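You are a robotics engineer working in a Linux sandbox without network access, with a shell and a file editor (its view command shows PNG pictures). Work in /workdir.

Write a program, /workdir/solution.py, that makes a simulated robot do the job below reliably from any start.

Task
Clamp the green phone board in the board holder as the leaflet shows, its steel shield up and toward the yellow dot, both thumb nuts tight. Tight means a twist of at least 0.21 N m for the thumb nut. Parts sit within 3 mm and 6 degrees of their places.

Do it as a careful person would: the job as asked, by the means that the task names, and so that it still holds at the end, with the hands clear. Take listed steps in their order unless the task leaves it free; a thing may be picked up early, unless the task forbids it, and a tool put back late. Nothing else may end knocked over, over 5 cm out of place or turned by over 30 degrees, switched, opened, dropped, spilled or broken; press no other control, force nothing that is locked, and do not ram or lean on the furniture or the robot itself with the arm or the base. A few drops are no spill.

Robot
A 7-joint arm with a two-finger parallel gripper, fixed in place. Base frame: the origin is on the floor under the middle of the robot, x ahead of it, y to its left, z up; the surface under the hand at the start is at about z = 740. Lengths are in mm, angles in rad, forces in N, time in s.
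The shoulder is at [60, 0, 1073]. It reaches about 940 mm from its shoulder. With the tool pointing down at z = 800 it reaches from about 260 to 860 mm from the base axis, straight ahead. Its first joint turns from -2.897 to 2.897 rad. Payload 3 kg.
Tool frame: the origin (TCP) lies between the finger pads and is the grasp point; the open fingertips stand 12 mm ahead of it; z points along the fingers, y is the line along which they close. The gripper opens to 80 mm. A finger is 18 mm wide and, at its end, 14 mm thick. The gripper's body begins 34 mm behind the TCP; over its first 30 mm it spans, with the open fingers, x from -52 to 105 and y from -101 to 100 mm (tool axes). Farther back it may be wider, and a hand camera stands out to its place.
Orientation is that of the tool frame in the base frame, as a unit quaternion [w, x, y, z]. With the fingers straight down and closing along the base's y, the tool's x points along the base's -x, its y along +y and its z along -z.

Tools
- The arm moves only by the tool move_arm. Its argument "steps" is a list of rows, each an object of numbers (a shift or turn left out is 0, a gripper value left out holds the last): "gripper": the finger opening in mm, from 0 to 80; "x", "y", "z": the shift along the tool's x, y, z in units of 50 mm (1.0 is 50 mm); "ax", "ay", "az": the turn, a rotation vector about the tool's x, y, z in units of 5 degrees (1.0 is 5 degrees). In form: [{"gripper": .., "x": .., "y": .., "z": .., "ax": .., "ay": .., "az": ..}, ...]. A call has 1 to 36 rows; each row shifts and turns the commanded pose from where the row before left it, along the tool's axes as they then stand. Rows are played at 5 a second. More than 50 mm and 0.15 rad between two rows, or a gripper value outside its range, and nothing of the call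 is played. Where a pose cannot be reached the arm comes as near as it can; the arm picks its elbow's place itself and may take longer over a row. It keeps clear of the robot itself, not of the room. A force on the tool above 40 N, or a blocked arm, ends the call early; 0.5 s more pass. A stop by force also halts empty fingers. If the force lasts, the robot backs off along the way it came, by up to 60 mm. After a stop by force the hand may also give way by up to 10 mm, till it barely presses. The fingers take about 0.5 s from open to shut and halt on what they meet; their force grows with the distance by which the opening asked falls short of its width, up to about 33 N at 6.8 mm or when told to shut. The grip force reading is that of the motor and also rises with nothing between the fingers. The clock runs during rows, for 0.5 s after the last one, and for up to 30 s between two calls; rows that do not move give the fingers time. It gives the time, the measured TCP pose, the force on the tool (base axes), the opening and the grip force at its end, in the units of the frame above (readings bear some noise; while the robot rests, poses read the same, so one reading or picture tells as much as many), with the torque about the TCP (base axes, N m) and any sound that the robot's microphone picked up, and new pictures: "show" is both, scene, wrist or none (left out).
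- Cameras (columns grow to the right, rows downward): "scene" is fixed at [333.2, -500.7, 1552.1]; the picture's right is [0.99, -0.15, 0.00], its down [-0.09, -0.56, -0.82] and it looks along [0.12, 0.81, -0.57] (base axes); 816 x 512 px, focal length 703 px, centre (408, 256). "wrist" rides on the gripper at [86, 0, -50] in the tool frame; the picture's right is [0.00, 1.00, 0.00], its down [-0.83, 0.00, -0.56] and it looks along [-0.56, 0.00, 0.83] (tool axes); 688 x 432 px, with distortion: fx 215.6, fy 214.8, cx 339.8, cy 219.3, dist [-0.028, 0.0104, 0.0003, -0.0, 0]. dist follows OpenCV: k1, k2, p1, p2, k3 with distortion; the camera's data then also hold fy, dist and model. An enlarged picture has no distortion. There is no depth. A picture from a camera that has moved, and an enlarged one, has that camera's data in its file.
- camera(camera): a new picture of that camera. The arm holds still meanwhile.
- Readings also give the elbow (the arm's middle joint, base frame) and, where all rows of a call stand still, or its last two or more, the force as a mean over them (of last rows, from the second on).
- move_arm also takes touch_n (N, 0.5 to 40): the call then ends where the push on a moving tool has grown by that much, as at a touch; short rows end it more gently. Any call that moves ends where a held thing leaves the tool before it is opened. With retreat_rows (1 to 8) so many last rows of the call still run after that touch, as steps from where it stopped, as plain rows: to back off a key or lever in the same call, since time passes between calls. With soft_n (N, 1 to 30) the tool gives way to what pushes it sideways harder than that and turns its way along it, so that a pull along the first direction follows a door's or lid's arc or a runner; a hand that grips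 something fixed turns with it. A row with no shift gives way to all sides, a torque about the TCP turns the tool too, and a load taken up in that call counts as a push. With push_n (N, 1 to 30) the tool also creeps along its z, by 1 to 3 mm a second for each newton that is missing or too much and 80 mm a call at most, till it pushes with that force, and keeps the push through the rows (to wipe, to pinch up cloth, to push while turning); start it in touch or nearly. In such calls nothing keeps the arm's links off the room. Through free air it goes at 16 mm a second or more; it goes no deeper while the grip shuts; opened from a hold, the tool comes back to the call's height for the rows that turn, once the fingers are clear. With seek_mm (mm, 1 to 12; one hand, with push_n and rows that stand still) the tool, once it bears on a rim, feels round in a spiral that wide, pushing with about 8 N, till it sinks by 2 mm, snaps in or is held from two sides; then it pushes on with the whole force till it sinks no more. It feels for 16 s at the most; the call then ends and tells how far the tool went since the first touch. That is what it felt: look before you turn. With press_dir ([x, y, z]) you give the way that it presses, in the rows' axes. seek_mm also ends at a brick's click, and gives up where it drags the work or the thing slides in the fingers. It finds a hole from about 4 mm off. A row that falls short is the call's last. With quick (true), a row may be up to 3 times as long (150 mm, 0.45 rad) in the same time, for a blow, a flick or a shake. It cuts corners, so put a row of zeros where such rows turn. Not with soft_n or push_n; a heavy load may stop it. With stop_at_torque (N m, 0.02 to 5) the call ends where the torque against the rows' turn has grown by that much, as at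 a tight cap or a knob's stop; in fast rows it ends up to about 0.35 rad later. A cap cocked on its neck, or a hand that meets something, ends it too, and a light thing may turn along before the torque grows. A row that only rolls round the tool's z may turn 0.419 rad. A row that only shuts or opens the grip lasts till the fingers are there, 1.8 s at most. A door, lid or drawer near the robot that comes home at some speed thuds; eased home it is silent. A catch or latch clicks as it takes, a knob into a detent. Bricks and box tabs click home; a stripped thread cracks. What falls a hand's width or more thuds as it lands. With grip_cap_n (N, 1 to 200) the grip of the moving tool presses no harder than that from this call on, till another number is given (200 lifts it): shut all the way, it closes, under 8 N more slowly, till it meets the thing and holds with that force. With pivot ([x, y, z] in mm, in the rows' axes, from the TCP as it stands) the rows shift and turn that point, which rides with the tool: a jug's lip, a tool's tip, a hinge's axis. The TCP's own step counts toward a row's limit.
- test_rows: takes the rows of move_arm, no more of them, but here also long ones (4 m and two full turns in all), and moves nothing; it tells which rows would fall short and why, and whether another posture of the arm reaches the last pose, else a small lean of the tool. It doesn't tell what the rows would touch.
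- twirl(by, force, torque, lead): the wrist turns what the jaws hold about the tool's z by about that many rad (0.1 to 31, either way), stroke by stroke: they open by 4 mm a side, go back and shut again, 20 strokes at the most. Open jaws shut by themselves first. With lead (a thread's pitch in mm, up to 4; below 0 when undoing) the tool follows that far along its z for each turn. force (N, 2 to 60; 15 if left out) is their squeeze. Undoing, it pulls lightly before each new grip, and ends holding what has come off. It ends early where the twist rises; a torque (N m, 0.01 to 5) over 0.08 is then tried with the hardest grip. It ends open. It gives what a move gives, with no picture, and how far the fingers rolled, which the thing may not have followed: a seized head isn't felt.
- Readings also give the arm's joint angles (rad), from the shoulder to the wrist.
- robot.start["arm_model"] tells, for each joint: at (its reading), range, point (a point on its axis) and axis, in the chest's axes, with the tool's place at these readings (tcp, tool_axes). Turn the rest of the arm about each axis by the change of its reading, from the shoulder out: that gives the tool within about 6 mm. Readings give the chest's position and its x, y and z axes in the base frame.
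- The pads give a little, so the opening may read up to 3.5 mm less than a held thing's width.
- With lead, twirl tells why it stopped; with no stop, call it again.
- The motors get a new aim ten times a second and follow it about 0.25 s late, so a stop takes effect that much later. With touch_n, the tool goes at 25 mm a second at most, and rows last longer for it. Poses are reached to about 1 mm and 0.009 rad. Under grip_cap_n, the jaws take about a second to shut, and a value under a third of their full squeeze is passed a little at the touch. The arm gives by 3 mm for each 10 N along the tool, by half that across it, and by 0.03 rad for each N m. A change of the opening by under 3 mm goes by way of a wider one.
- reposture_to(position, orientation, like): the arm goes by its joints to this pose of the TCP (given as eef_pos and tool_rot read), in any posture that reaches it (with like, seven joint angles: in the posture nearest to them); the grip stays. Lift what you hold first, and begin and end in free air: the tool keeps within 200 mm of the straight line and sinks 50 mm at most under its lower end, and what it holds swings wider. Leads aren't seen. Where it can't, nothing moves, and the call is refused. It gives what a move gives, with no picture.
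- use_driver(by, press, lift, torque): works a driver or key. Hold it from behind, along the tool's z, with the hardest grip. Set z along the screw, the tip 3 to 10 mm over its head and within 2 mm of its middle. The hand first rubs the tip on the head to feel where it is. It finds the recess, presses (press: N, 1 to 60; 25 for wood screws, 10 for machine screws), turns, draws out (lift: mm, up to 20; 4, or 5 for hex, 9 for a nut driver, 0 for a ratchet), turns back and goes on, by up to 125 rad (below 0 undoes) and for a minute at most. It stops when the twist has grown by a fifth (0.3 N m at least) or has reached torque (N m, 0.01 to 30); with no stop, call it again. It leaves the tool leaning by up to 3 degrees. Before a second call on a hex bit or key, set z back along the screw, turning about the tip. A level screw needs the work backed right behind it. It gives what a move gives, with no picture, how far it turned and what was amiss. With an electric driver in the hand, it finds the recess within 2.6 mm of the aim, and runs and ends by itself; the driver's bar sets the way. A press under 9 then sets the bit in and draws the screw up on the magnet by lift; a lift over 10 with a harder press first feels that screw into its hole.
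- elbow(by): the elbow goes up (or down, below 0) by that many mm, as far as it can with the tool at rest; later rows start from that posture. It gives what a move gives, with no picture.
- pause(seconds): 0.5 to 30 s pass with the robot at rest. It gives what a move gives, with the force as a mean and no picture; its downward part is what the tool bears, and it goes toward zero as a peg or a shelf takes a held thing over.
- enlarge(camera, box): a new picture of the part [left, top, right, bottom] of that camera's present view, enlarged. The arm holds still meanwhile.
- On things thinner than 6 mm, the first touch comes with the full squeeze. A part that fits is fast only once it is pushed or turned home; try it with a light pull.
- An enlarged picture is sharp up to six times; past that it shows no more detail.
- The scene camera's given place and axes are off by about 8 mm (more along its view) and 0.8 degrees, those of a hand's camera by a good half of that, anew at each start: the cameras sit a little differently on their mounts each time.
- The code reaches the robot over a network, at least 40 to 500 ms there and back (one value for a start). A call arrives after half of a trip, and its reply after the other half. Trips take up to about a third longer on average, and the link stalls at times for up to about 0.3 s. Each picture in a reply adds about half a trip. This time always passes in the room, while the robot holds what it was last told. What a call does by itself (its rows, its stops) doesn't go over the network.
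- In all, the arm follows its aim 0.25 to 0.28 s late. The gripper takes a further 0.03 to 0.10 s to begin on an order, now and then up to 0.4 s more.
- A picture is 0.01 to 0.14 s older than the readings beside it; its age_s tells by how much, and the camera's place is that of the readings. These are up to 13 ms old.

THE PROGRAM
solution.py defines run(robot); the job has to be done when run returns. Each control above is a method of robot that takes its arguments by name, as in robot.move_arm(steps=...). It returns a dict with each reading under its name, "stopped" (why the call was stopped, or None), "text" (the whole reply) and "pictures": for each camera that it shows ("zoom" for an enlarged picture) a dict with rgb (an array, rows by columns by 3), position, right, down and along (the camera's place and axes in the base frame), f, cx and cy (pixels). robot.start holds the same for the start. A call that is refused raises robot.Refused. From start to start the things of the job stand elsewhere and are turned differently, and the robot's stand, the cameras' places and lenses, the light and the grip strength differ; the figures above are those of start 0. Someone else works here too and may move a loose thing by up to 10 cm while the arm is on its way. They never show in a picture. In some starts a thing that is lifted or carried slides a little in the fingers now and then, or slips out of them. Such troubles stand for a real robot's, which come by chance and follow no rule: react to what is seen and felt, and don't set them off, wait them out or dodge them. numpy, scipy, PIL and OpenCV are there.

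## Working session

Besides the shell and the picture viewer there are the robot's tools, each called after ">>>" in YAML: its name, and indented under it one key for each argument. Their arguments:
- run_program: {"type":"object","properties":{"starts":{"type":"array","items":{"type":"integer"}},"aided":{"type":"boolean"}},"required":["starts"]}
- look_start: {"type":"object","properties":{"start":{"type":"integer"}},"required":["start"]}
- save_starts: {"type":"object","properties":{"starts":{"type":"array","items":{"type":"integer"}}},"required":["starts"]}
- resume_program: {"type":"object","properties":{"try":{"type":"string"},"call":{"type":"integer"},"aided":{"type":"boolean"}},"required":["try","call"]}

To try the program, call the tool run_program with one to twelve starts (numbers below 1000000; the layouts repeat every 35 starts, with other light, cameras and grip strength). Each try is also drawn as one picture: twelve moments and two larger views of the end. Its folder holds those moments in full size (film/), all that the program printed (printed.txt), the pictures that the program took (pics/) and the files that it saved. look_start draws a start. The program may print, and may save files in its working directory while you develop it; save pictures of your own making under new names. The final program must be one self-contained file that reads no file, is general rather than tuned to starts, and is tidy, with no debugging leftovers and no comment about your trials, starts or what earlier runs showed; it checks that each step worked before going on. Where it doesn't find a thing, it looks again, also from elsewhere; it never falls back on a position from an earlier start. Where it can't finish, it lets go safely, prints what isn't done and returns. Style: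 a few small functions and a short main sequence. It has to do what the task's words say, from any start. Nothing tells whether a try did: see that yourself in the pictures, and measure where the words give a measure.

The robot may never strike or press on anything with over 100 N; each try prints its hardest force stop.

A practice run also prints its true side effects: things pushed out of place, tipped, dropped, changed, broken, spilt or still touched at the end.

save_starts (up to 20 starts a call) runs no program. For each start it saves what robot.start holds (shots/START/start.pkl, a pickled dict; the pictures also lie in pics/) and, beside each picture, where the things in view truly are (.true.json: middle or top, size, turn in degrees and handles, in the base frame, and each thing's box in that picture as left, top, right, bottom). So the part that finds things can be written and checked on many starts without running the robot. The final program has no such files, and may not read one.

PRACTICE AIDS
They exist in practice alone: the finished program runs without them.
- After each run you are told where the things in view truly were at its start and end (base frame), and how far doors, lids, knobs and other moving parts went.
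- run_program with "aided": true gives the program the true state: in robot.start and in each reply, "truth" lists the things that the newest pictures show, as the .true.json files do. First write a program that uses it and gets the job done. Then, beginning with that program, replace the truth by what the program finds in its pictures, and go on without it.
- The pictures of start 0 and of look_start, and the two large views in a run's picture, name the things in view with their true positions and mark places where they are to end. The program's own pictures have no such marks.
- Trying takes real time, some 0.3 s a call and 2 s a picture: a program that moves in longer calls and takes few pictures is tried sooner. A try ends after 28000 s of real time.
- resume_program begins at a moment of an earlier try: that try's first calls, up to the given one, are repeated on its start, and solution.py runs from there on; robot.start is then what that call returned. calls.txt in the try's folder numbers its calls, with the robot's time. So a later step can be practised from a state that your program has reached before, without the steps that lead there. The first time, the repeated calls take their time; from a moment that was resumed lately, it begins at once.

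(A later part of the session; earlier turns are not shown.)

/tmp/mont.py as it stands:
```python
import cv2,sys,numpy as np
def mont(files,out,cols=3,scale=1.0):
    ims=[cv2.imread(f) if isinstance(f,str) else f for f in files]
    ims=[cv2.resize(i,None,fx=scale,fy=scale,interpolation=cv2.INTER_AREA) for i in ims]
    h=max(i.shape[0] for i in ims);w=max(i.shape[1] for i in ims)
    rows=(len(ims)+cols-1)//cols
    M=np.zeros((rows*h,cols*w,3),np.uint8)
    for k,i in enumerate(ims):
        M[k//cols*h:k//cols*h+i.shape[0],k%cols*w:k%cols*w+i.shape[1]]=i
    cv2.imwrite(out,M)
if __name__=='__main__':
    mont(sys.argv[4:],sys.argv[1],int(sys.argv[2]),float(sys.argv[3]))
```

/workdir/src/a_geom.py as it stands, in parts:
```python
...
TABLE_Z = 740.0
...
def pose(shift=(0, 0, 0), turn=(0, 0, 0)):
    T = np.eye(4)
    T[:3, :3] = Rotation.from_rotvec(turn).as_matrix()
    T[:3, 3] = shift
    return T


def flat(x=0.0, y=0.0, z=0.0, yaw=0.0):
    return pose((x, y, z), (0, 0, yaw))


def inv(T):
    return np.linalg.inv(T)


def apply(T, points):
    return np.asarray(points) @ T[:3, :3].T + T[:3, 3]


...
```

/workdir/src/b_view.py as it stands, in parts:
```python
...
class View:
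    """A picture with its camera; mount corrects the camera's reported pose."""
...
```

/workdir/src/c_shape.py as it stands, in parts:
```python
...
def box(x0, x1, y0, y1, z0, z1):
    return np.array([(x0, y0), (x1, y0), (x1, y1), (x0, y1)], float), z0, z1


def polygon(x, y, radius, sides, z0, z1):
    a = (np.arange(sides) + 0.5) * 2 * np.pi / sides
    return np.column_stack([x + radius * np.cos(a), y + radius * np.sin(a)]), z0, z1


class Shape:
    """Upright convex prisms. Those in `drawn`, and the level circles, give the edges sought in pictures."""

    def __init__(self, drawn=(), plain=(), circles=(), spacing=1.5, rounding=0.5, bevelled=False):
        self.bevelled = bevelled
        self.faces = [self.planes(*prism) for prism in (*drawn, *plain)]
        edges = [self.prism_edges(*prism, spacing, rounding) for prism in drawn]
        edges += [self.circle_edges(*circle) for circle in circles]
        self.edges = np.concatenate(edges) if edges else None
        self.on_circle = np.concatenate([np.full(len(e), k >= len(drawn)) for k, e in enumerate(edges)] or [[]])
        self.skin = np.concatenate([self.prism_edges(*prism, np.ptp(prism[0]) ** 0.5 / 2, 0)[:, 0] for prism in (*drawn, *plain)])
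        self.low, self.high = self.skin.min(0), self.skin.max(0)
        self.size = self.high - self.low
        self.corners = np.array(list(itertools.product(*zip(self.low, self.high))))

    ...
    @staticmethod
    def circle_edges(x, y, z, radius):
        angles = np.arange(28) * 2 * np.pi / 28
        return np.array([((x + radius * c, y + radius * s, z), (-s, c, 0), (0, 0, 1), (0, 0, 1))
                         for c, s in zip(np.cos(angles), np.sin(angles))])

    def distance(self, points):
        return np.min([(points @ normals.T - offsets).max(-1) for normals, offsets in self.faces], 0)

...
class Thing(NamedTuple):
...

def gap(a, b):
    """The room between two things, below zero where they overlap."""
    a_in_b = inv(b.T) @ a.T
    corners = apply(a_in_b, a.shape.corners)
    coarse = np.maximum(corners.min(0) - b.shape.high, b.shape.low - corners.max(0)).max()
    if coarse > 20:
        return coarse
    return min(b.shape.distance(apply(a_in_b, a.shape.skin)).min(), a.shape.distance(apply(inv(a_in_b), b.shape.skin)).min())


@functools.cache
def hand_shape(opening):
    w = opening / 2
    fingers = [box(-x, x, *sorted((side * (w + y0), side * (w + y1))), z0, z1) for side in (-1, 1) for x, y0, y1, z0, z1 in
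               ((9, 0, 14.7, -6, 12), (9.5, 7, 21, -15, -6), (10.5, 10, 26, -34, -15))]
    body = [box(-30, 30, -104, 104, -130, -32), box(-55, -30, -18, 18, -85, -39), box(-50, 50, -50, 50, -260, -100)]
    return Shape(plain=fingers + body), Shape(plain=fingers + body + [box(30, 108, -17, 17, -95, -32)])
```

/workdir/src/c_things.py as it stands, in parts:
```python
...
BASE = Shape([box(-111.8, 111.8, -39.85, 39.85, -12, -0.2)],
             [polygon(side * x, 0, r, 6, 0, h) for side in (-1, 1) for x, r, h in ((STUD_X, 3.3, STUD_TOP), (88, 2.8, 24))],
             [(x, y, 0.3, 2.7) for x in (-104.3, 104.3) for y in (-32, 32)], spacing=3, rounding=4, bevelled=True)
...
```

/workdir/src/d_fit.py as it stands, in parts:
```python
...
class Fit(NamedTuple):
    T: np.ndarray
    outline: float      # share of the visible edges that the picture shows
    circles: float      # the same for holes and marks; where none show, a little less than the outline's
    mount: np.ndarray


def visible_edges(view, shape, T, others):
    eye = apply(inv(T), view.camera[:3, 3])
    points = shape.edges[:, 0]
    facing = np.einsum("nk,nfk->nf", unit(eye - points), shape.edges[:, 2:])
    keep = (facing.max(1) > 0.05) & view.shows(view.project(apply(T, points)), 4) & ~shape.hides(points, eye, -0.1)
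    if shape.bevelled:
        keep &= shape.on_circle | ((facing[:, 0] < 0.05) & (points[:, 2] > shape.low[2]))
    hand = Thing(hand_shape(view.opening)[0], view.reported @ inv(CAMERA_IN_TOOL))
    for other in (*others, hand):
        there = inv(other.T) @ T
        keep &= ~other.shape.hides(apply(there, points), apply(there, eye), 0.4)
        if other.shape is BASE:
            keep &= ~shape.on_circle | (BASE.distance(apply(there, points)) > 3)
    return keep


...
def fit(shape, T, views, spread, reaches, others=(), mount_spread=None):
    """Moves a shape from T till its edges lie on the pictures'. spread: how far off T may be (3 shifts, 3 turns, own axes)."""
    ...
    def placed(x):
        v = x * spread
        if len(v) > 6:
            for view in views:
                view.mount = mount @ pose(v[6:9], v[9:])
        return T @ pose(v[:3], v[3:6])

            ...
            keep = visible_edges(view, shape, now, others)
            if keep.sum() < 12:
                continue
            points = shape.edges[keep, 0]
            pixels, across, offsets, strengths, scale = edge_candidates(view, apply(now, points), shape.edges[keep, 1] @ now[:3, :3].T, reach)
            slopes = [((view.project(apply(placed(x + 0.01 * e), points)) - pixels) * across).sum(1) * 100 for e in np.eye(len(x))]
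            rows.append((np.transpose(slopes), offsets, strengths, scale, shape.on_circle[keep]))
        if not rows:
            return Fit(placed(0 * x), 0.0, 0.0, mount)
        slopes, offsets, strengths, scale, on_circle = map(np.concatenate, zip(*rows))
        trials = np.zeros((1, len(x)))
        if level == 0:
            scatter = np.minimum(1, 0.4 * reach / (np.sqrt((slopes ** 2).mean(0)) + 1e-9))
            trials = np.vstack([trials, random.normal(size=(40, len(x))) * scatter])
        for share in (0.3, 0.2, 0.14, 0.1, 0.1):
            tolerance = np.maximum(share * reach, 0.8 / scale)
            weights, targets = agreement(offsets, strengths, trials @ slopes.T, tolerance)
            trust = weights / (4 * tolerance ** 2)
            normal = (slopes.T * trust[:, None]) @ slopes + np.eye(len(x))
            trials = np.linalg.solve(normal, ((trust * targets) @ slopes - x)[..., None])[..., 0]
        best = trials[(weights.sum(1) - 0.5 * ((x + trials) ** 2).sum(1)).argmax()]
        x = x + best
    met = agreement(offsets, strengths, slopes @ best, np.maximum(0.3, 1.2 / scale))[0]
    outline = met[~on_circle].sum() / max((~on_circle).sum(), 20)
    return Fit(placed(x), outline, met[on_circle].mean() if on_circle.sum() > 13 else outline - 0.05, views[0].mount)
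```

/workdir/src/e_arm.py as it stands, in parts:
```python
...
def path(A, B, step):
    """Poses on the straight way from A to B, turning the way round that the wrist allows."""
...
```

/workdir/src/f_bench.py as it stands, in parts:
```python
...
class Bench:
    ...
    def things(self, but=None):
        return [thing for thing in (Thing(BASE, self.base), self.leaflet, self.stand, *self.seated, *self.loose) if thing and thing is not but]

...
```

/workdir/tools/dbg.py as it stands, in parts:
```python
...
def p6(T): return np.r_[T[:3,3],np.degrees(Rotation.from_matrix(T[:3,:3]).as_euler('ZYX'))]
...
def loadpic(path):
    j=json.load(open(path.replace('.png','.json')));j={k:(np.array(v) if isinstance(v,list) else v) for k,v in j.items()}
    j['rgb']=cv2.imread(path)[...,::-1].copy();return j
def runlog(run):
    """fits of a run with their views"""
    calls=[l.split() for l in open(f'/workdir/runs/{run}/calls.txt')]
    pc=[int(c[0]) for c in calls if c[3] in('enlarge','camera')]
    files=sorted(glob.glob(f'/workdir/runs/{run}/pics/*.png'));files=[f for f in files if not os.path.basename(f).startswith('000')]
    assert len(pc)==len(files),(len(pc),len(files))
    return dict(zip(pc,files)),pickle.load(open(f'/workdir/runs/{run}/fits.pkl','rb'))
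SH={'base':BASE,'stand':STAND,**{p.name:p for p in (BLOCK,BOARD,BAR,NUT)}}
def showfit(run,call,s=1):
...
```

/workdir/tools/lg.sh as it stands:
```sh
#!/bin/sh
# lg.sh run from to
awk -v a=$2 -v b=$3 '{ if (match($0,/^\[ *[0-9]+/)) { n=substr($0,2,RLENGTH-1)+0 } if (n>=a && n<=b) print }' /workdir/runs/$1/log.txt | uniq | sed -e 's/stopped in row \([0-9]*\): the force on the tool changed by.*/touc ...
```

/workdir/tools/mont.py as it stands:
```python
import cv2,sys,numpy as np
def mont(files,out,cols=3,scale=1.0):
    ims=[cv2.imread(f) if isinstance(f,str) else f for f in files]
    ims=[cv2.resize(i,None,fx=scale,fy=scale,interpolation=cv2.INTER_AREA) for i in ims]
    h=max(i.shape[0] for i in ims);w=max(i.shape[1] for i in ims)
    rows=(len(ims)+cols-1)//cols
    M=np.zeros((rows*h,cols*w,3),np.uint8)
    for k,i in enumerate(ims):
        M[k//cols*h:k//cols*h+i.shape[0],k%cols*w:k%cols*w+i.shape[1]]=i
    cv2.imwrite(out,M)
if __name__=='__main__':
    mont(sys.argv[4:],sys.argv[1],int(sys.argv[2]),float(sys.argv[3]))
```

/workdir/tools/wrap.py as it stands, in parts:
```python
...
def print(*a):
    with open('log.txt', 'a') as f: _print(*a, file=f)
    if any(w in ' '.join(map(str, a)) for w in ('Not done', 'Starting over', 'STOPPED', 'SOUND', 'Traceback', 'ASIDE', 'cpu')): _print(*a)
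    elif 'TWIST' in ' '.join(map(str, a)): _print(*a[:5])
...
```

View /workdir/view/a.png

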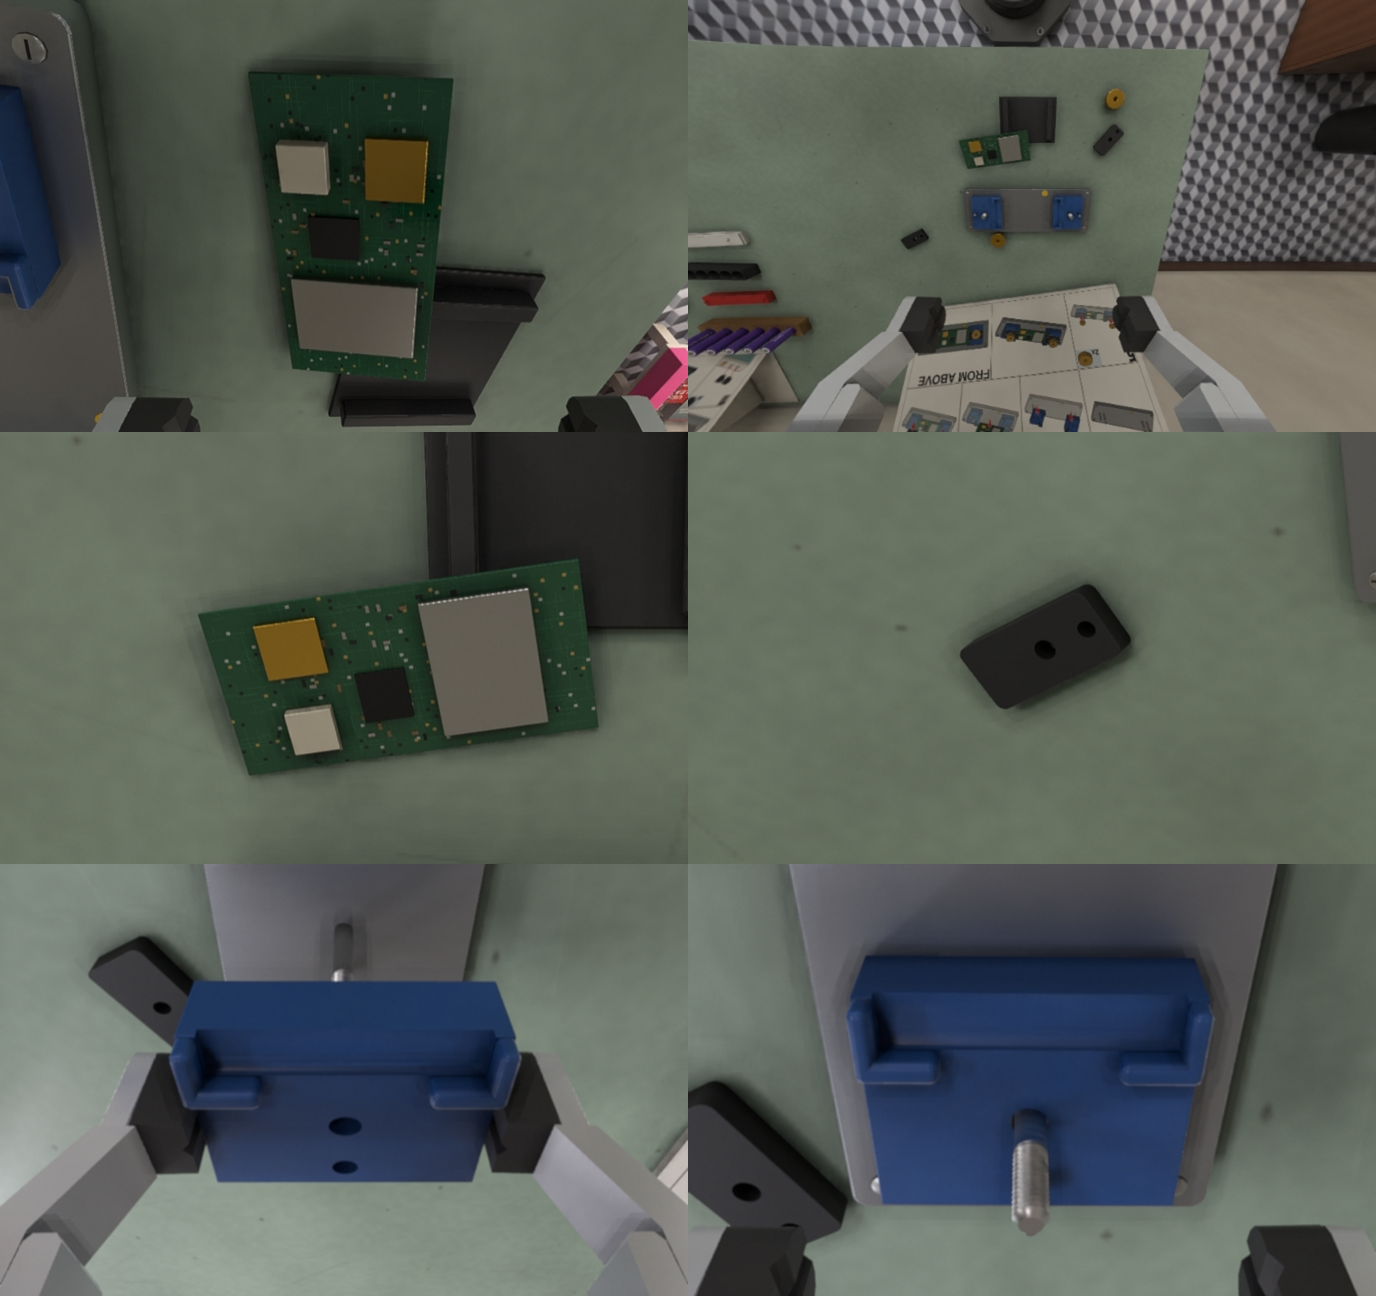

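```bash
cd /workdir && tools/lg.sh 012_start9 150 186 190 | grep -v survey; echo; tools/lg.sh 012_start2 112 142 170; echo; tools/lg.sh 012_start3 55 80 170 | head -30
```

```text
[150 216.7] grasp clamp bar 22.6 (([ -0 , -9 , 18.48, 90 , -21.77, 180 ]), 60)
[152 228.6] inspect [ -9.15 92.18 -12 -32.92 -0 0 ] moved [ 0.51 -0 -0 0.06 -0 0 ] q=0.87/0.99
[152 228.6] grasp clamp bar 22.6 (([ -0 , -9 , 18.48, 90 , -21.77, 180 ]), 60)
[155 232.9] settle off [-0.34 0.13 -0.22] [-0.28 -0.29 0.33]
[156 234.7] feel 4 off [-0.04 0.63 1.18] F [0.3, 0.7, -0.2] [0.02, 0.02, -0.01] None
[159 237.7] STOPPED move_arm stopped in row 7: the held thing left the tool; the commanded pose is now the measured one
[159 239.7] feel 14 off [ 0.2 -0.3 -4.6] F [0.5, -0.3, 0.5] [-0.02, 0.02, 0.01] stopped in row 7: the held thing left the tool; the commanded pose is now the measured one
Starting over: the clamp bar has shifted in the fingers
[160 239.7] LET GO q=0.62/0.23 [ -3.85 101.59 11.17 -38.3 -1.28 8.69] 0.1 32.4
[167 250.8] grasp clamp bar 45.8 (([ -0 , -0 , 18.48, -180 , -21.77, -180 ]), 49)
[169 261.8] inspect [-15.99 98.02 -12 -38.65 -0 -0 ] moved [ 0.05 -0.03 -0 0.21 -0 -0 ] q=0.81/0.97
[169 261.8] grasp clamp bar 45.7 (([ 0 , 0 , 18.48, -180 , -21.77, -180 ]), 49)
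[172 266.1] settle off [ 0.01 -0.13 -0.27] [-0.15 0.14 -0.01]
[173 267.9] feel 4 off [ 0.01 0.27 -1.27] F [-0.3, 0.5, 0.7] [0.01, 0.0, 0.0] None
[176 272.6] feel 14 off [-0.9 0 -0.7] F [-0.4, -0.7, -0.4] [0.02, -0.02, 0.01] None
[177 272.6] hold [ 0.34 -0.87 18.15 -177.9 -22.62 177.11] change [-0.62 0.14 0.64 -0.98 -0.55 -2.76] q=0.94/0.95 w 23.2
[180 284.4] hold [ 0.35 -0.91 18.17 -177.92 -22.3 176.9 ] change [-0.11 -0.03 -0.02 0.09 0.31 -0.2 ] q=0.93/0.97 w 23.2
[181 285.8] settle off [-0.1 0.17 0.31] [-0.13 0.17 -0.29]
[182 287.8] feel 5 off [0.2 0.37 1.91] F [-1.1, -0.2, 3.9] [-0.04, 0.03, -0.03] None
[183 287.8] STOPPED move_arm stopped in row 1: the force on the tool passed its limit at 40 N (the readings are from after the stop); the commanded pose is now the measured one
[185 290.2] inspect [69.45 0.45 14.81 -1.83 1.23 0.19] moved [-0.39 0.1 0.7 -2.05 1.12 0.36] q=0.91/0.86
[185 290.2] SEATED clamp bar [69.45 0.45 14.81 -1.83 1.23 0.19] q=0.91/0.86

[113 162.8] survey clamp bar [('p bar', 101, -156, -12, 115), ('p bar', 181, -191, -12, -2), ('b nut', 164, -24, -12, 54), ('b nut', -4, -61, -12, 58)] stand [ -5.93 -147
[113 162.8] grasp clamp bar 6.4 (([ 4 , -0 , 13.5, -180 , 0 , -180 ]), 36)
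[113 162.8] grasp clamp bar 6.3 (([ 4 , 0 , 13.5, -0 , 0 , 180 ]), 36)
[115 175.6] inspect [ 179.35 -191.67 -12 -1.86 -0 0 ] moved [-1.33 -0.6 0 -0.05 0 -0 ] q=0.93/0.99
[115 175.6] grasp clamp bar 6.3 (([ 4 , -0 , 13.5, -0 , 0 , 180 ]), 36)
[120 183.8] settle off [-0.43 0.62 -0.12] [ 0.26 0.01 -0.12]
[121 185.6] feel 4 off [-0.03 0.12 -1.32] F [1.2, 0.2, -1.0] [-0.02, -0.01, 0.03] None
[124 190.1] feel 14 off [ 0.6 -0.6 1.7] F [-0.7, 0.2, 0.1] [0.01, 0.01, -0.03] None
[125 190.1] hold [ 3.18 0.11 13.54 0.18 -0.05 179.85] change [ 0.04 0.05 -0.17 0.16 -0.15 -0.01] q=0.90/0.99 w 23.9
[127 193.2] hold [ 3.29 0.14 13.65 0.15 -0.12 179.81] change [-0.12 -0.02 -0.11 0.03 0.07 0.04] q=0.92/0.99 w 23.9
[129 195.9] settle off [-0.01 0.01 0.31] [-0.03 -0.07 -0.39]
[130 197.1] feel 5 off [ 0.19 -0.09 23.01] F [-0.6, -2.2, 1.5] [0.01, 0.03, 0.02] touch 3
[131 198.2] feel 8 off [ 0.28 0.34 23.01] F [-1.9, -1.3, 1.7] [-0.01, 0.02, -0.03] touch 2
[132 199.3] feel 11 off [ 1.76 0.93 23.71] F [0.0, -1.0, 2.5] [0.0, 0.02, -0.05] touch 3
[133 200.6] feel 11 off [ 1.66 1.48 23.71] F [0.4, 0.2, 0.8] [0.0, 0.0, 0.04] touch 3
[135 202.2] hold [ 3.69 0.09 14 0.3 -0.34 179.66] change [-0.46 0.1 -0.34 -0.15 0.22 0.15] q=0.94/0.98 w 23.9
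[138 206.2] settle off [ 0.25 -0.27 0.18] [ 0.36 -0.31 0.44]
[139 208.6] feel 5 off [-0.65 0.73 1.38] F [0.7, -0.8, -0.5] [0.01, -0.01, -0.01] touch 7
[142 211.2] inspect [70.27 -0.16 14.26 0.18 -0.5 0.28] moved [ 1.26 -0.13 0.68 0.25 -0.54 0.68] q=0.92/0.87
[142 211.2] SEATED clamp bar [70.27 -0.16 14.26 0.18 -0.5 0.28] q=0.92/0.87

[ 58 70.5] survey jaw block [('block', -118, 81, -12, 48), ('board', -30, -149, 0, 7), ('p bar', 151, -146, -12, -160), ('p bar', 143, -36, -12, 144), ('b nut', -230, -17
[ 58 70.5] grasp jaw block 6.7 (([ -0 , -20 , 14.6, -90 , 0 , -180 ]), 62)
[ 60 79.1] inspect [-117.88 81 -12 48.47 0 0 ] moved [ 0.3 0.01 0 0.15 -0 0 ] q=0.74/0.94
[ 60 79.1] grasp jaw block 6.9 (([ 0 , -20 , 14.6, -90 , 0 , 180 ]), 62)
[ 65 85.6] settle off [-0.68 0.28 0.13] [-0 -0 -0.01]
[ 66 87.4] feel 4 off [0.22 0.18 0.23] F [-0.5, -0.1, -0.1] [-0.03, -0.01, -0.01] None
[ 68 90.5] feel 14 off [ 0.2 -0.2 -0.1] F [0.0, -0.5, -0.4] [-0.01, -0.02, 0.03] None
[ 69 90.5] hold [ 0.01 -19.48 14.25 -89.94 -0.09 -179.99] change [ 0.13 -0.42 0.51 -0.07 0.01 0.09] q=0.80/0.97 w 49.8
[ 70 90.5] STOPPED move_arm stopped in row 14: the held thing left the tool; the commanded pose is now the measured one
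Starting over: the arm did not get to its pose (stopped in row 14: the held thing left the tool; the commanded pose is now the measured one)
[ 70 94.0] LET GO q=0.80/0.97 [-117.58 81.05 13.37 48.48 0.09 0.15] 0.0 14.2
[ 80 101.3] survey jaw block [('block', -97, 100, -7, -40), ('board', -30, -149, 0, 7), ('p bar', 151, -146, -12, -160), ('p bar', 143, -36, -12, 144), ('b nut', -230, -1
[ 80 101.3] grasp jaw block 11.4 (([ 0 , -14 , 16.34, 90 , -13.18, -180 ]), 62)
```

```bash
cd /workdir && cat > tools/seated.py <<'E'
exec(open('/workdir/tools/dbg.py').read())
import re
def cases():
    for r in sorted(glob.glob('/workdir/runs/012_*')):
        run=os.path.basename(r);files,log=runlog(run)
        base=[e for e in log if e['name']=='base'][-1]['r'][0]
        for e in log:
            if e['reaches']==(6,3,1.5,0.8) and tuple(e['spread'])==(3,3,3,0.06,0.06,0.06):
                rel=inv(base)@e['T']
                if abs(rel[1,3])<5 and abs(rel[0,3])<80: yield run,files,base,e
V=[((3,3,3,.06,.06,.06),(6,3,1.5,.8)),((2,2,2,.04,.04,.05),(4,2,1,.8)),((1.5,1.5,1.5,.03,.03,.04),(3,1.5,.8))]
for run,files,base,e in cases():
    part=SH[e['name']];v=View(loadpic(files[e['call']]),e['r'][3],e['opening'])
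    out=[]
    for sp,re_ in V:
        f=fit(part,e['T'],[v],sp,re_,[Thing(BASE,base)]);out.append((f.outline,f.circles,p6(inv(base)@f.T)))
    if min(min(o[:2]) for o in out)<.72 or np.ptp([o[2][2] for o in out])>1: print(run,e['call'],e['name'],' | '.join(f"{o[0]:.2f}/{o[1]:.2f} {o[2][[0,1,2,4,5]].round(1)}" for o in out))
E
python tools/seated.py; python - <<'E'
exec(open('/workdir/tools/dbg.py').read())
files,log=runlog('012_start6')
cs=[e['call'] for e in log if e['name']=='clamp bar' and e['reaches']==(6,3,1.5,0.8) and e['r'][1]<.6]
print(cs)
cv2.imwrite('view/a.png',np.hstack([cv2.resize(showfit('012_start6',c),(688,432)) for c in cs[:2]]))
E
```

```text
012_start11 50 jaw block 0.74/0.69 [69.9  0.   0.  -0.  -0.3] | 0.76/0.71 [69.9  0.   0.  -0.1 -0.4] | 0.74/0.69 [69.9  0.   0.  -0.  -0.3]
012_start11 81 jaw block 0.75/0.70 [-69.6   0.2  -0.2   0.2  -0.2] | 0.75/0.70 [-69.6   0.2  -0.2   0.2  -0.2] | 0.75/0.70 [-69.6   0.2  -0.2   0.2  -0.2]
012_start11 360 phone board 0.68/0.63 [ 0.4 -0.1 12.2 -0.1  0.8] | 0.68/0.63 [ 0.4 -0.1 12.2 -0.1  0.8] | 0.68/0.63 [ 0.4 -0.1 12.2 -0.1  0.8]
012_start12 169 clamp bar 0.84/0.79 [71.5 -0.6 14.5  0.4  0.3] | 0.90/0.85 [70.8 -0.6 14.3 -0.8  0.1] | 0.90/0.85 [69.8 -0.4 13.2 -0.1  0.1]
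012_start12 329 phone board 0.72/0.67 [ 0.  -0.6 12.  -0.1  0.6] | 0.72/0.67 [ 0.  -0.6 12.  -0.1  0.6] | 0.72/0.67 [ 0.  -0.6 12.  -0.1  0.6]
012_start13 49 jaw block 0.73/0.68 [69.4 -0.  -0.  -0.   0.3] | 0.73/0.68 [69.4 -0.  -0.  -0.   0.3] | 0.73/0.68 [69.4 -0.  -0.  -0.   0.3]
012_start13 106 jaw block 0.72/0.67 [-70.5  -0.3  -0.1   0.   -0.3] | 0.72/0.67 [-70.5  -0.3  -0.1   0.1  -0.3] | 0.72/0.67 [-70.5  -0.3  -0.1   0.   -0.3]
012_start13 454 phone board 0.68/0.63 [-0.7  0.4 12.4  0.2  0.7] | 0.68/0.63 [-0.7  0.3 12.4  0.2  0.8] | 0.68/0.63 [-0.7  0.3 12.4  0.2  0.8]
012_start18 44 jaw block 0.74/0.69 [-70.    0.   -0.2   0.1  -0.3] | 0.74/0.69 [-69.9   0.   -0.2   0.2  -0.3] | 0.74/0.69 [-69.9   0.   -0.2   0.2  -0.3]
012_start2 49 jaw block 0.76/0.71 [70.1 -0.6 -0.1 -0.1  0.3] | 0.76/0.71 [70.1 -0.6 -0.1 -0.1  0.3] | 0.76/0.71 [70.1 -0.6 -0.1 -0.1  0.3]
012_start3 49 jaw block 0.77/0.72 [70.3  0.5 -0.2  0.1  0.3] | 0.77/0.72 [70.3  0.5 -0.2  0.1  0.3] | 0.77/0.72 [70.3  0.5 -0.2  0.1  0.3]
012_start4 72 jaw block 0.72/0.67 [70.1  0.2 -0.1  0.   0.4] | 0.72/0.67 [70.1  0.2 -0.1  0.   0.4] | 0.72/0.67 [70.1  0.2 -0.   0.   0.4]
012_start4 289 phone board 0.70/0.65 [-0.2  1.  11.8 -0.   0.2] | 0.70/0.65 [-0.2  1.1 11.8  0.   0.2] | 0.70/0.65 [-0.2  1.1 11.8  0.   0.2]
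012_start5 127 clamp bar 0.84/0.79 [68.9  0.7 14.5  0.7 -0.5] | 0.84/0.79 [69.   0.7 14.5  0.7 -0.4] | 0.83/0.78 [69.9  0.9 13.4 -0.1 -0.3]
012_start6 128 clamp bar 0.84/0.79 [-71.4   0.2  15.1   1.2   0.1] | 0.85/0.80 [-70.8   0.3  15.   -0.3  -0.1] | 0.85/0.80 [-69.5   0.4  13.6   0.5   0. ]
012_start6 183 clamp bar 0.91/0.86 [-70.3  -0.2  13.4  -0.3   0.2] | 0.67/0.62 [-71.5  -0.2  14.4  -5.4   0.1] | 0.67/0.62 [-71.6  -0.2  14.3  -5.6   0. ]
012_start7 49 jaw block 0.74/0.69 [-70.   -0.1  -0.1   0.2  -0.2] | 0.74/0.69 [-70.   -0.1  -0.1   0.2  -0.2] | 0.74/0.69 [-70.   -0.1  -0.1   0.2  -0.2]
012_start8 346 phone board 0.70/0.65 [ 0.2  0.4 12.3 -0.2  0.9] | 0.70/0.65 [ 0.2  0.3 12.3 -0.2  0.9] | 0.70/0.65 [ 0.2  0.3 12.3 -0.2  0.9]
012_start9 82 jaw block 0.77/0.72 [69.9  0.5 -0.1 -0.1 -0.2] | 0.77/0.72 [69.9  0.5 -0.1 -0.1 -0.2] | 0.77/0.72 [69.9  0.5 -0.1 -0.1 -0.2]
012_start9 338 phone board 0.71/0.66 [ 0.1  0.2 12.   0.1  0.7] | 0.71/0.66 [ 0.1  0.2 12.   0.1  0.7] | 0.71/0.66 [ 0.1  0.2 12.   0.1  0.7]
[]Traceback (most recent call last):
  File "<stdin>", line 5, in <module>
    return _nx.concatenate(arrs, 1, dtype=dtype, casting=casting)
           ~~~~~~~~~~~~~~~^^^^^^^^^^^^^^^^^^^^^^^^^^^^^^^^^^^^^^^
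ValueError: need at least one array to concatenate
```

```bash
cd /workdir && tools/lg.sh 012_start6 120 200 150 | grep -E "feel|inspect|LET|Start|SEAT|survey"; python - <<'E'
exec(open('/workdir/tools/dbg.py').read())
files,log=runlog('012_start6')
cs=[e['call'] for e in log if e['name']=='clamp bar' and e['reaches']==(6,3,1.5,0.8) and min(e['r'][1:3])<.58]
print(cs)
cv2.imwrite('view/a.png',np.hstack([cv2.resize(showfit('012_start6',c),(688,432)) for c in cs[:2]]))
E
```

```text
[124 201.4] feel 5 off [-0.27 0.49 23.41] F [0.0, -0.5, 0.2] [-0.02, 0.01, -0.01] touch 2
[125 203.3] feel 8 off [0.43 0.07 1.71] F [0.4, 0.7, 3.7] [-0.05, 0.09, -0.02] None
Starting over: the clamp bar is not seen where it should be
[128 206.6] LET GO q=0.79/0.09 [ -72.5 0.25 14.05 -179.94 9.27 0 ] 29.6 0.0
[136 214.1] survey clamp bar [('p bar', -138, -110, -12, 12), ('p bar', -76, 5, -7, -180), ('b nut', 255, -26, -12, 56), ('b nut', -178, 25, -12, 43)]
[138 242.6] inspect [-138.43 -109.97 -12 11.83 -0 0 ] moved [-0.25 0.34 0 -0.27 -0 -0 ] q=0.91/0.99
[142 250.6] feel 4 off [-0.02 0.71 0.13] F [0.3, 0.3, 0.3] [-0.02, 0.01, -0.01] None
[144 254.1] feel 14 off [0.1 0.1 0.2] F [0.6, 0.0, -0.1] [0.0, 0.0, 0.01] None
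[152 265.8] feel 5 off [-0.47 -0 1.31] F [-0.2, -0.6, -0.1] [-0.03, 0.0, 0.01] None
Starting over: the clamp bar is not seen where it should be
[155 268.8] LET GO q=0.78/0.13 [72.93 -0.39 14.18 0.37 7.32 -0.69] 30.3 0.0
[164 276.0] survey clamp bar [('p bar', 76, 6, -6, 0), ('p bar', -76, 5, -7, 0), ('b nut', 255, -26, -12, 57), ('b nut', -178, 25, -12, 44)] stand [ -
Starting over: the hand cannot get at the clamp bar
[164 276.0] LET GO q=0.74/0.97 [-177.88 24.89 -12 70.73 -0 0 ] 79.4 0.1
[172 314.9] survey clamp bar [('p bar', 77, 4, -6, 0), ('p bar', -76, 3, -7, -180), ('b nut', 255, -26, -12, 57), ('b nut', -178, 25, -12, 44)] stand 
Starting over: the hand cannot get at the clamp bar
[172 314.9] LET GO q=0.76/0.97 [-177.77 24.86 -12 71.23 -0 0 ] 79.4 0.1
[181 353.4] survey clamp bar [('p bar', 76, 6, -6, 180), ('p bar', -74, 0, 14, -178), ('b nut', 254, -26, -12, 54), ('b nut', -178, 25, -12, 71)] stan
[183 383.0] inspect [-69.31 -0.2 14.52 179.83 0.46 -0.29] moved [-4.6 -0.11 0.69 -2.01 7.39 0.37] q=0.95/0.90
[183 383.0] SEATED clamp bar [-69.31 -0.2 14.52 179.83 0.46 -0.29] q=0.95/0.90
[189 390.4] survey clamp bar [('p bar', 76, 6, -6, 180), ('b nut', 255, -26, -12, 52), ('b nut', -178, 25, -12, 44)] stand [ -1.05 -150.85 -12 179.95]
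Starting over: the hand cannot get at the clamp bar
[189 390.4] LET GO q=0.75/0.97 [-177.99 25.22 -12 70.96 -0 0 ] 79.4 0.0
[196 428.4] survey clamp bar [('p bar', 76, 6, -6, 180), ('b nut', 255, -26, -12, 57), ('b nut', -178, 25, -12, 43)] stand [ -1.05 -150.85 -12 179.95]
Starting over: the hand cannot get at the clamp bar
[196 428.4] LET GO q=0.75/0.97 [-177.7 25.02 -12 70.98 -0 0 ] 79.4 0.1
[128, 155]
```

View /workdir/view/a.png

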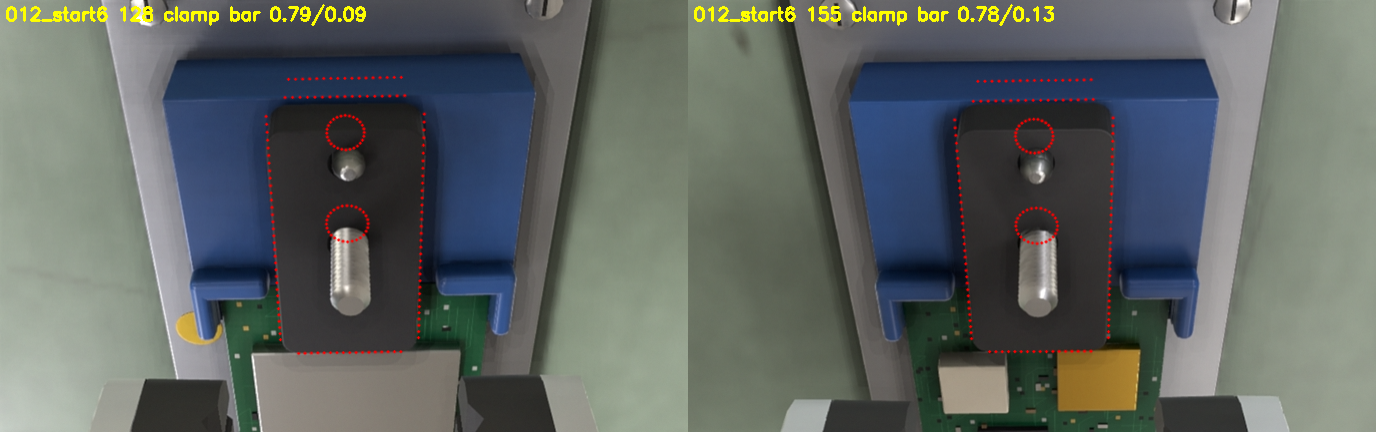

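```bash
cd /workdir && cp -r src /tmp/src_v1 && python - <<'E'
import re
def sub(f,a,b,n=1):
    s=open(f).read();assert s.count(a)>=1,(f,a);open(f,'w').write(s.replace(a,b) if n==0 else s.replace(a,b,n))
f='src/c_shape.py'
sub(f,'''    """Upright convex prisms. Those in `drawn`, and the level circles, give the edges sought in pictures."""''',
'''    """Upright convex prisms. Those in `drawn`, and the level circles (x, y, z, radius, 1 or -1 for facing up or down),
    give the edges sought in pictures."""''')
sub(f,'''        self.low, self.high = self.skin.min(0), self.skin.max(0)
        self.size = self.high - self.low
''','''        self.vertices = np.array([(*xy, z) for outline, *heights in (*drawn, *plain) for xy in outline for z in heights])
        self.low, self.high = self.skin.min(0), self.skin.max(0)
        self.size, self.middle = self.high - self.low, (self.high + self.low) / 2
''')
sub(f,'def circle_edges(x, y, z, radius):','def circle_edges(x, y, z, radius, side):')
sub(f,'(0, 0, 1), (0, 0, 1))\n','(0, 0, side), (0, 0, side))\n')
sub(f,'''def gap(a, b):''','''def lowest(*things):
    """How far the lowest point of some things is above the table."""
    return min(apply(T, shape.vertices)[:, 2].min() for shape, T in things) - TABLE_Z


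def gap(a, b):''')
sub(f,'''def hand_shape(opening):''','''def hand_shape(opening, with_camera=True):''')
sub(f,'''    return Shape(plain=fingers + body), Shape(plain=fingers + body + [box(30, 108, -17, 17, -95, -32)])
''','''    return Shape(plain=fingers + body + [box(30, 108, -17, 17, -95, -32)] * with_camera)
''')
f='src/d_fit.py'
sub(f,'hand_shape(view.opening)[0]','hand_shape(view.opening, False)')
sub(f,'''    mount: np.ndarray

''','''    evidence: float     # edge points met less those missed
    mount: np.ndarray

''')
sub(f,'return Fit(placed(0 * x), 0.0, 0.0, mount)','return Fit(placed(0 * x), 0.0, 0.0, 0.0, mount)')
sub(f,'''    return Fit(placed(x), outline, met[on_circle].mean() if on_circle.sum() > 13 else outline - 0.05, views[0].mount)
''','''    circles = met[on_circle].mean() if on_circle.sum() > 13 else outline - 0.05
    return Fit(placed(x), outline, circles, (met - 0.45).sum(), views[0].mount)


def sunk(thing, others):
    """How deep a thing's edges lie in the table or in other things."""
    return -min(lowest(thing), *(shape.distance(apply(inv(T) @ thing.T, thing.shape.skin)).min() for shape, T in others))


def best_fit(shape, starts, view, spread, reaches, others, axes=np.eye(4)):
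    """Fits from several starts, with a spread along the given axes; returns the best convincing pose, or None."""
    own = [np.sqrt(np.reshape(spread, (2, 3)) ** 2 @ (inv(axes) @ T)[:3, :3] ** 2).ravel() for T in starts]
    fits = [fit(shape, T, [view], spread, reaches, others) for T, spread in zip(starts, own)]
    good = [found for found in fits if min(found.outline, found.circles) > 0.58 and sunk(Thing(shape, found.T), others) < 3.5]
    return max(good, key=lambda found: found.evidence).T if good else None
''')
E
cat > src/c_things.py <<'E'
# ---------------------------------------------------------------- the holder and its parts

class Hold(NamedTuple):
    """A way to take a part between the pads."""
    frame: np.ndarray   # on the face that is to be up, with y across the pads
    width: float
    places: np.ndarray  # where along x the fingers may stand
    bites: tuple        # how far below that face the fingertips may reach


def holds(prism, bites, inset, widest=60, yaws=(0,)):
    """The holds on a box, from all its sides."""
    outline, z0, z1 = prism
    low, high, found = np.r_[outline.min(0), z0], np.r_[outline.max(0), z1], []
    for yaw, turn in itertools.product(yaws, Rotation.create_group("O")):
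        length, width, height = abs((high - low) @ turn.as_matrix())
        frame, end = flat(yaw=yaw) @ pose((low + high) / 2, turn.as_rotvec()) @ flat(z=height / 2), max(0, length / 2 - inset)
        if 20 < width < widest:
            found.append(Hold(frame, width, np.linspace(-end, end, 1 + 2 * int(np.ceil(end / 7))), bites))
    return found


class Part(Shape):
    """A loose part. lookalikes: turns that look the same from afar; entry: its height over the base where it starts into
    its seat; flips and sides: the turns that lay it on its top and stand it on a side."""

    def __init__(self, name, colour, lookalikes, entry, flips, sides, ways, **shape):
        super().__init__(**shape)
        self.name, self.colour, self.lookalikes, self.entry = name, colour, np.radians(lookalikes), entry
        self.flips, self.sides, self.holds = np.radians(flips), np.radians(sides), ways


def bores(top):
    return [(x, 0, z, radius, side) for x, radius in ((2, 3.35), (18, 2.85)) for z, side in ((top, 1), (0, -1))]


BASE_Z, STUD_X, STUD_TOP = TABLE_Z + 12, 72.0, 35.0
BASE = Shape([box(-111.8, 111.8, -39.85, 39.85, -12, -0.2)],
             [polygon(side * x, 0, r, 6, 0, h) for side in (-1, 1) for x, r, h in ((STUD_X, 3.3, STUD_TOP), (88, 2.8, 24))],
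             [(x, y, 0.3, 2.7, 1) for x in (-104.3, 104.3) for y in (-32, 32)], spacing=3, rounding=4, bevelled=True)
STAND = Shape([box(-44, 44, -33, 33, 0, 3)], [box(x - 4, x + 4, -30, 30, 3, 12) for x in (-34, 34)], spacing=2.5, rounding=2)
LEAFLET = Shape(plain=[box(-330, 330, -7, 150, 0, 310)])
SHIELD = box(-39.9, -8.2, -19.8, 19.9, 1.6, 4.4)

BLOCK = Part("jaw block", "blue", (0, 90, 180, 270), STUD_TOP, [(0, 173, 0)], [(0, 90, 0), (0, -90, 0), (90, 0, 0), (-90, 0, 0)],
             holds(box(-25, 25, -28.9, 28.9, 0, 12.1), (9.5, 6.5), 8),
             drawn=[box(-14.5, 25, -28.9, 28.9, 0, 13.6), box(-25, -14.5, -28.9, 28.9, 0, 12.1)], circles=bores(13.6),
             plain=[box(x0, x1, *sorted((side * y, side * 28.9)), 12, 18) for side in (-1, 1) for x0, x1, y in ((-25, -14.5, 25.5), (-14.5, -10, 15))])
BOARD = Part("phone board", "green", (0, 180), 18, [(180, 0, 0)], [],
             holds(box(-55, 55, -25, 25, 0, 1.6), (7, 4.8), 13) + holds(SHIELD, (4,), 6, widest=35),
             drawn=[box(-55, 55, -25, 25, 1.3, 1.6), SHIELD, box(0, 15, -1.9, 13, 1.6, 3), box(24.1, 38, 6.1, 18.9, 1.6, 5.5),
                    box(22.1, 39.9, -19.9, -4.1, 1.6, 3.7)], plain=[box(-55, 55, -25, 25, 0, 1.3)], spacing=2.5)
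BAR = Part("clamp bar", "black", (0, 180), STUD_TOP, [], [(90, 0, 0)], holds(box(-23.9, 23.9, -11.9, 11.9, 0, 8), (6.5, 4), 5),
           drawn=[box(-23.9, 23.9, -11.9, 11.9, 0, 8)], circles=bores(8), rounding=3)
NUT = Part("thumb nut", "brass", (0, 10, 20), STUD_TOP, [(180, 0, 0)], [(90, 0, 0)],
           holds(box(-13.5, 13.5, -13.5, 13.5, 5, 14), (9, 6.5), 10, yaws=np.radians((0, 30, 60))),
           drawn=[polygon(0, 0, 14, 12, 5, 13.9)], plain=[polygon(0, 0, 6, 6, 0, 5)],
           circles=[(0, 0, 14, 3.35, 1), (0, 0, 0, 3.35, -1), (0, 0, 0, 6, -1)], rounding=0.9)


E
python - <<'E'
exec(open('/workdir/tools/dbg.py').read())
for s in (1,):
  pass
for t in (173,187):
    T=pose(turn=np.radians((0,t,0)));v=apply(T,BLOCK.vertices);print(t,np.sort(v[:,2])[:12].round(1))
for p in (BLOCK,BOARD,BAR,NUT): print(p.name,len(p.holds),[(h.width,h.places.round(1).tolist()) for h in p.holds if h.frame[2,2]>.9][:4])
E
```

```text
173 [-16.6 -16.6 -16.6 -16.6 -16.5 -16.5 -16.1 -16.1 -16.1 -16.1 -16.1 -16.1]
187 [-20.9 -20.9 -20.9 -20.9 -19.6 -19.6 -19.6 -19.6 -19.6 -19.6 -19.6 -19.6]
jaw block 16 [(np.float64(57.8), [-17.0, -11.3, -5.7, 0.0, 5.7, 11.3, 17.0]), (np.float64(57.8), [-17.0, -11.3, -5.7, 0.0, 5.7, 11.3, 17.0]), (np.float64(50.000000000000014), [-20.9, -13.9, -7.0, 0.0, 7.0, 13.9, 20.9]), (np.float64(50.000000000000014), [-20.9, -13.9, -7.0, 0.0, 7.0, 13.9, 20.9])]
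phone board 16 [(np.float64(50.0), [-42.0, -35.0, -28.0, -21.0, -14.0, -7.0, 0.0, 7.0, 14.0, 21.0, 28.0, 35.0, 42.0]), (np.float64(50.0), [-42.0, -35.0, -28.0, -21.0, -14.0, -7.0, 0.0, 7.0, 14.0, 21.0, 28.0, 35.0, 42.0]), (np.float64(31.700000000000006), [-13.9, -6.9, 0.0, 6.9, 13.9]), (np.float64(31.700000000000006), [-13.9, -6.9, 0.0, 6.9, 13.9])]
clamp bar 16 [(np.float64(23.8), [-18.9, -12.6, -6.3, 0.0, 6.3, 12.6, 18.9]), (np.float64(23.8), [-18.9, -12.6, -6.3, 0.0, 6.3, 12.6, 18.9]), (np.float64(47.800000000000004), [-6.9, 0.0, 6.9]), (np.float64(47.800000000000004), [-6.9, 0.0, 6.9])]
thumb nut 48 [(np.float64(27.0), [-3.5, 0.0, 3.5]), (np.float64(27.0), [-3.5, 0.0, 3.5]), (np.float64(27.000000000000007), [-3.5, 0.0, 3.5]), (np.float64(27.000000000000007), [-3.5, 0.0, 3.5])]
```

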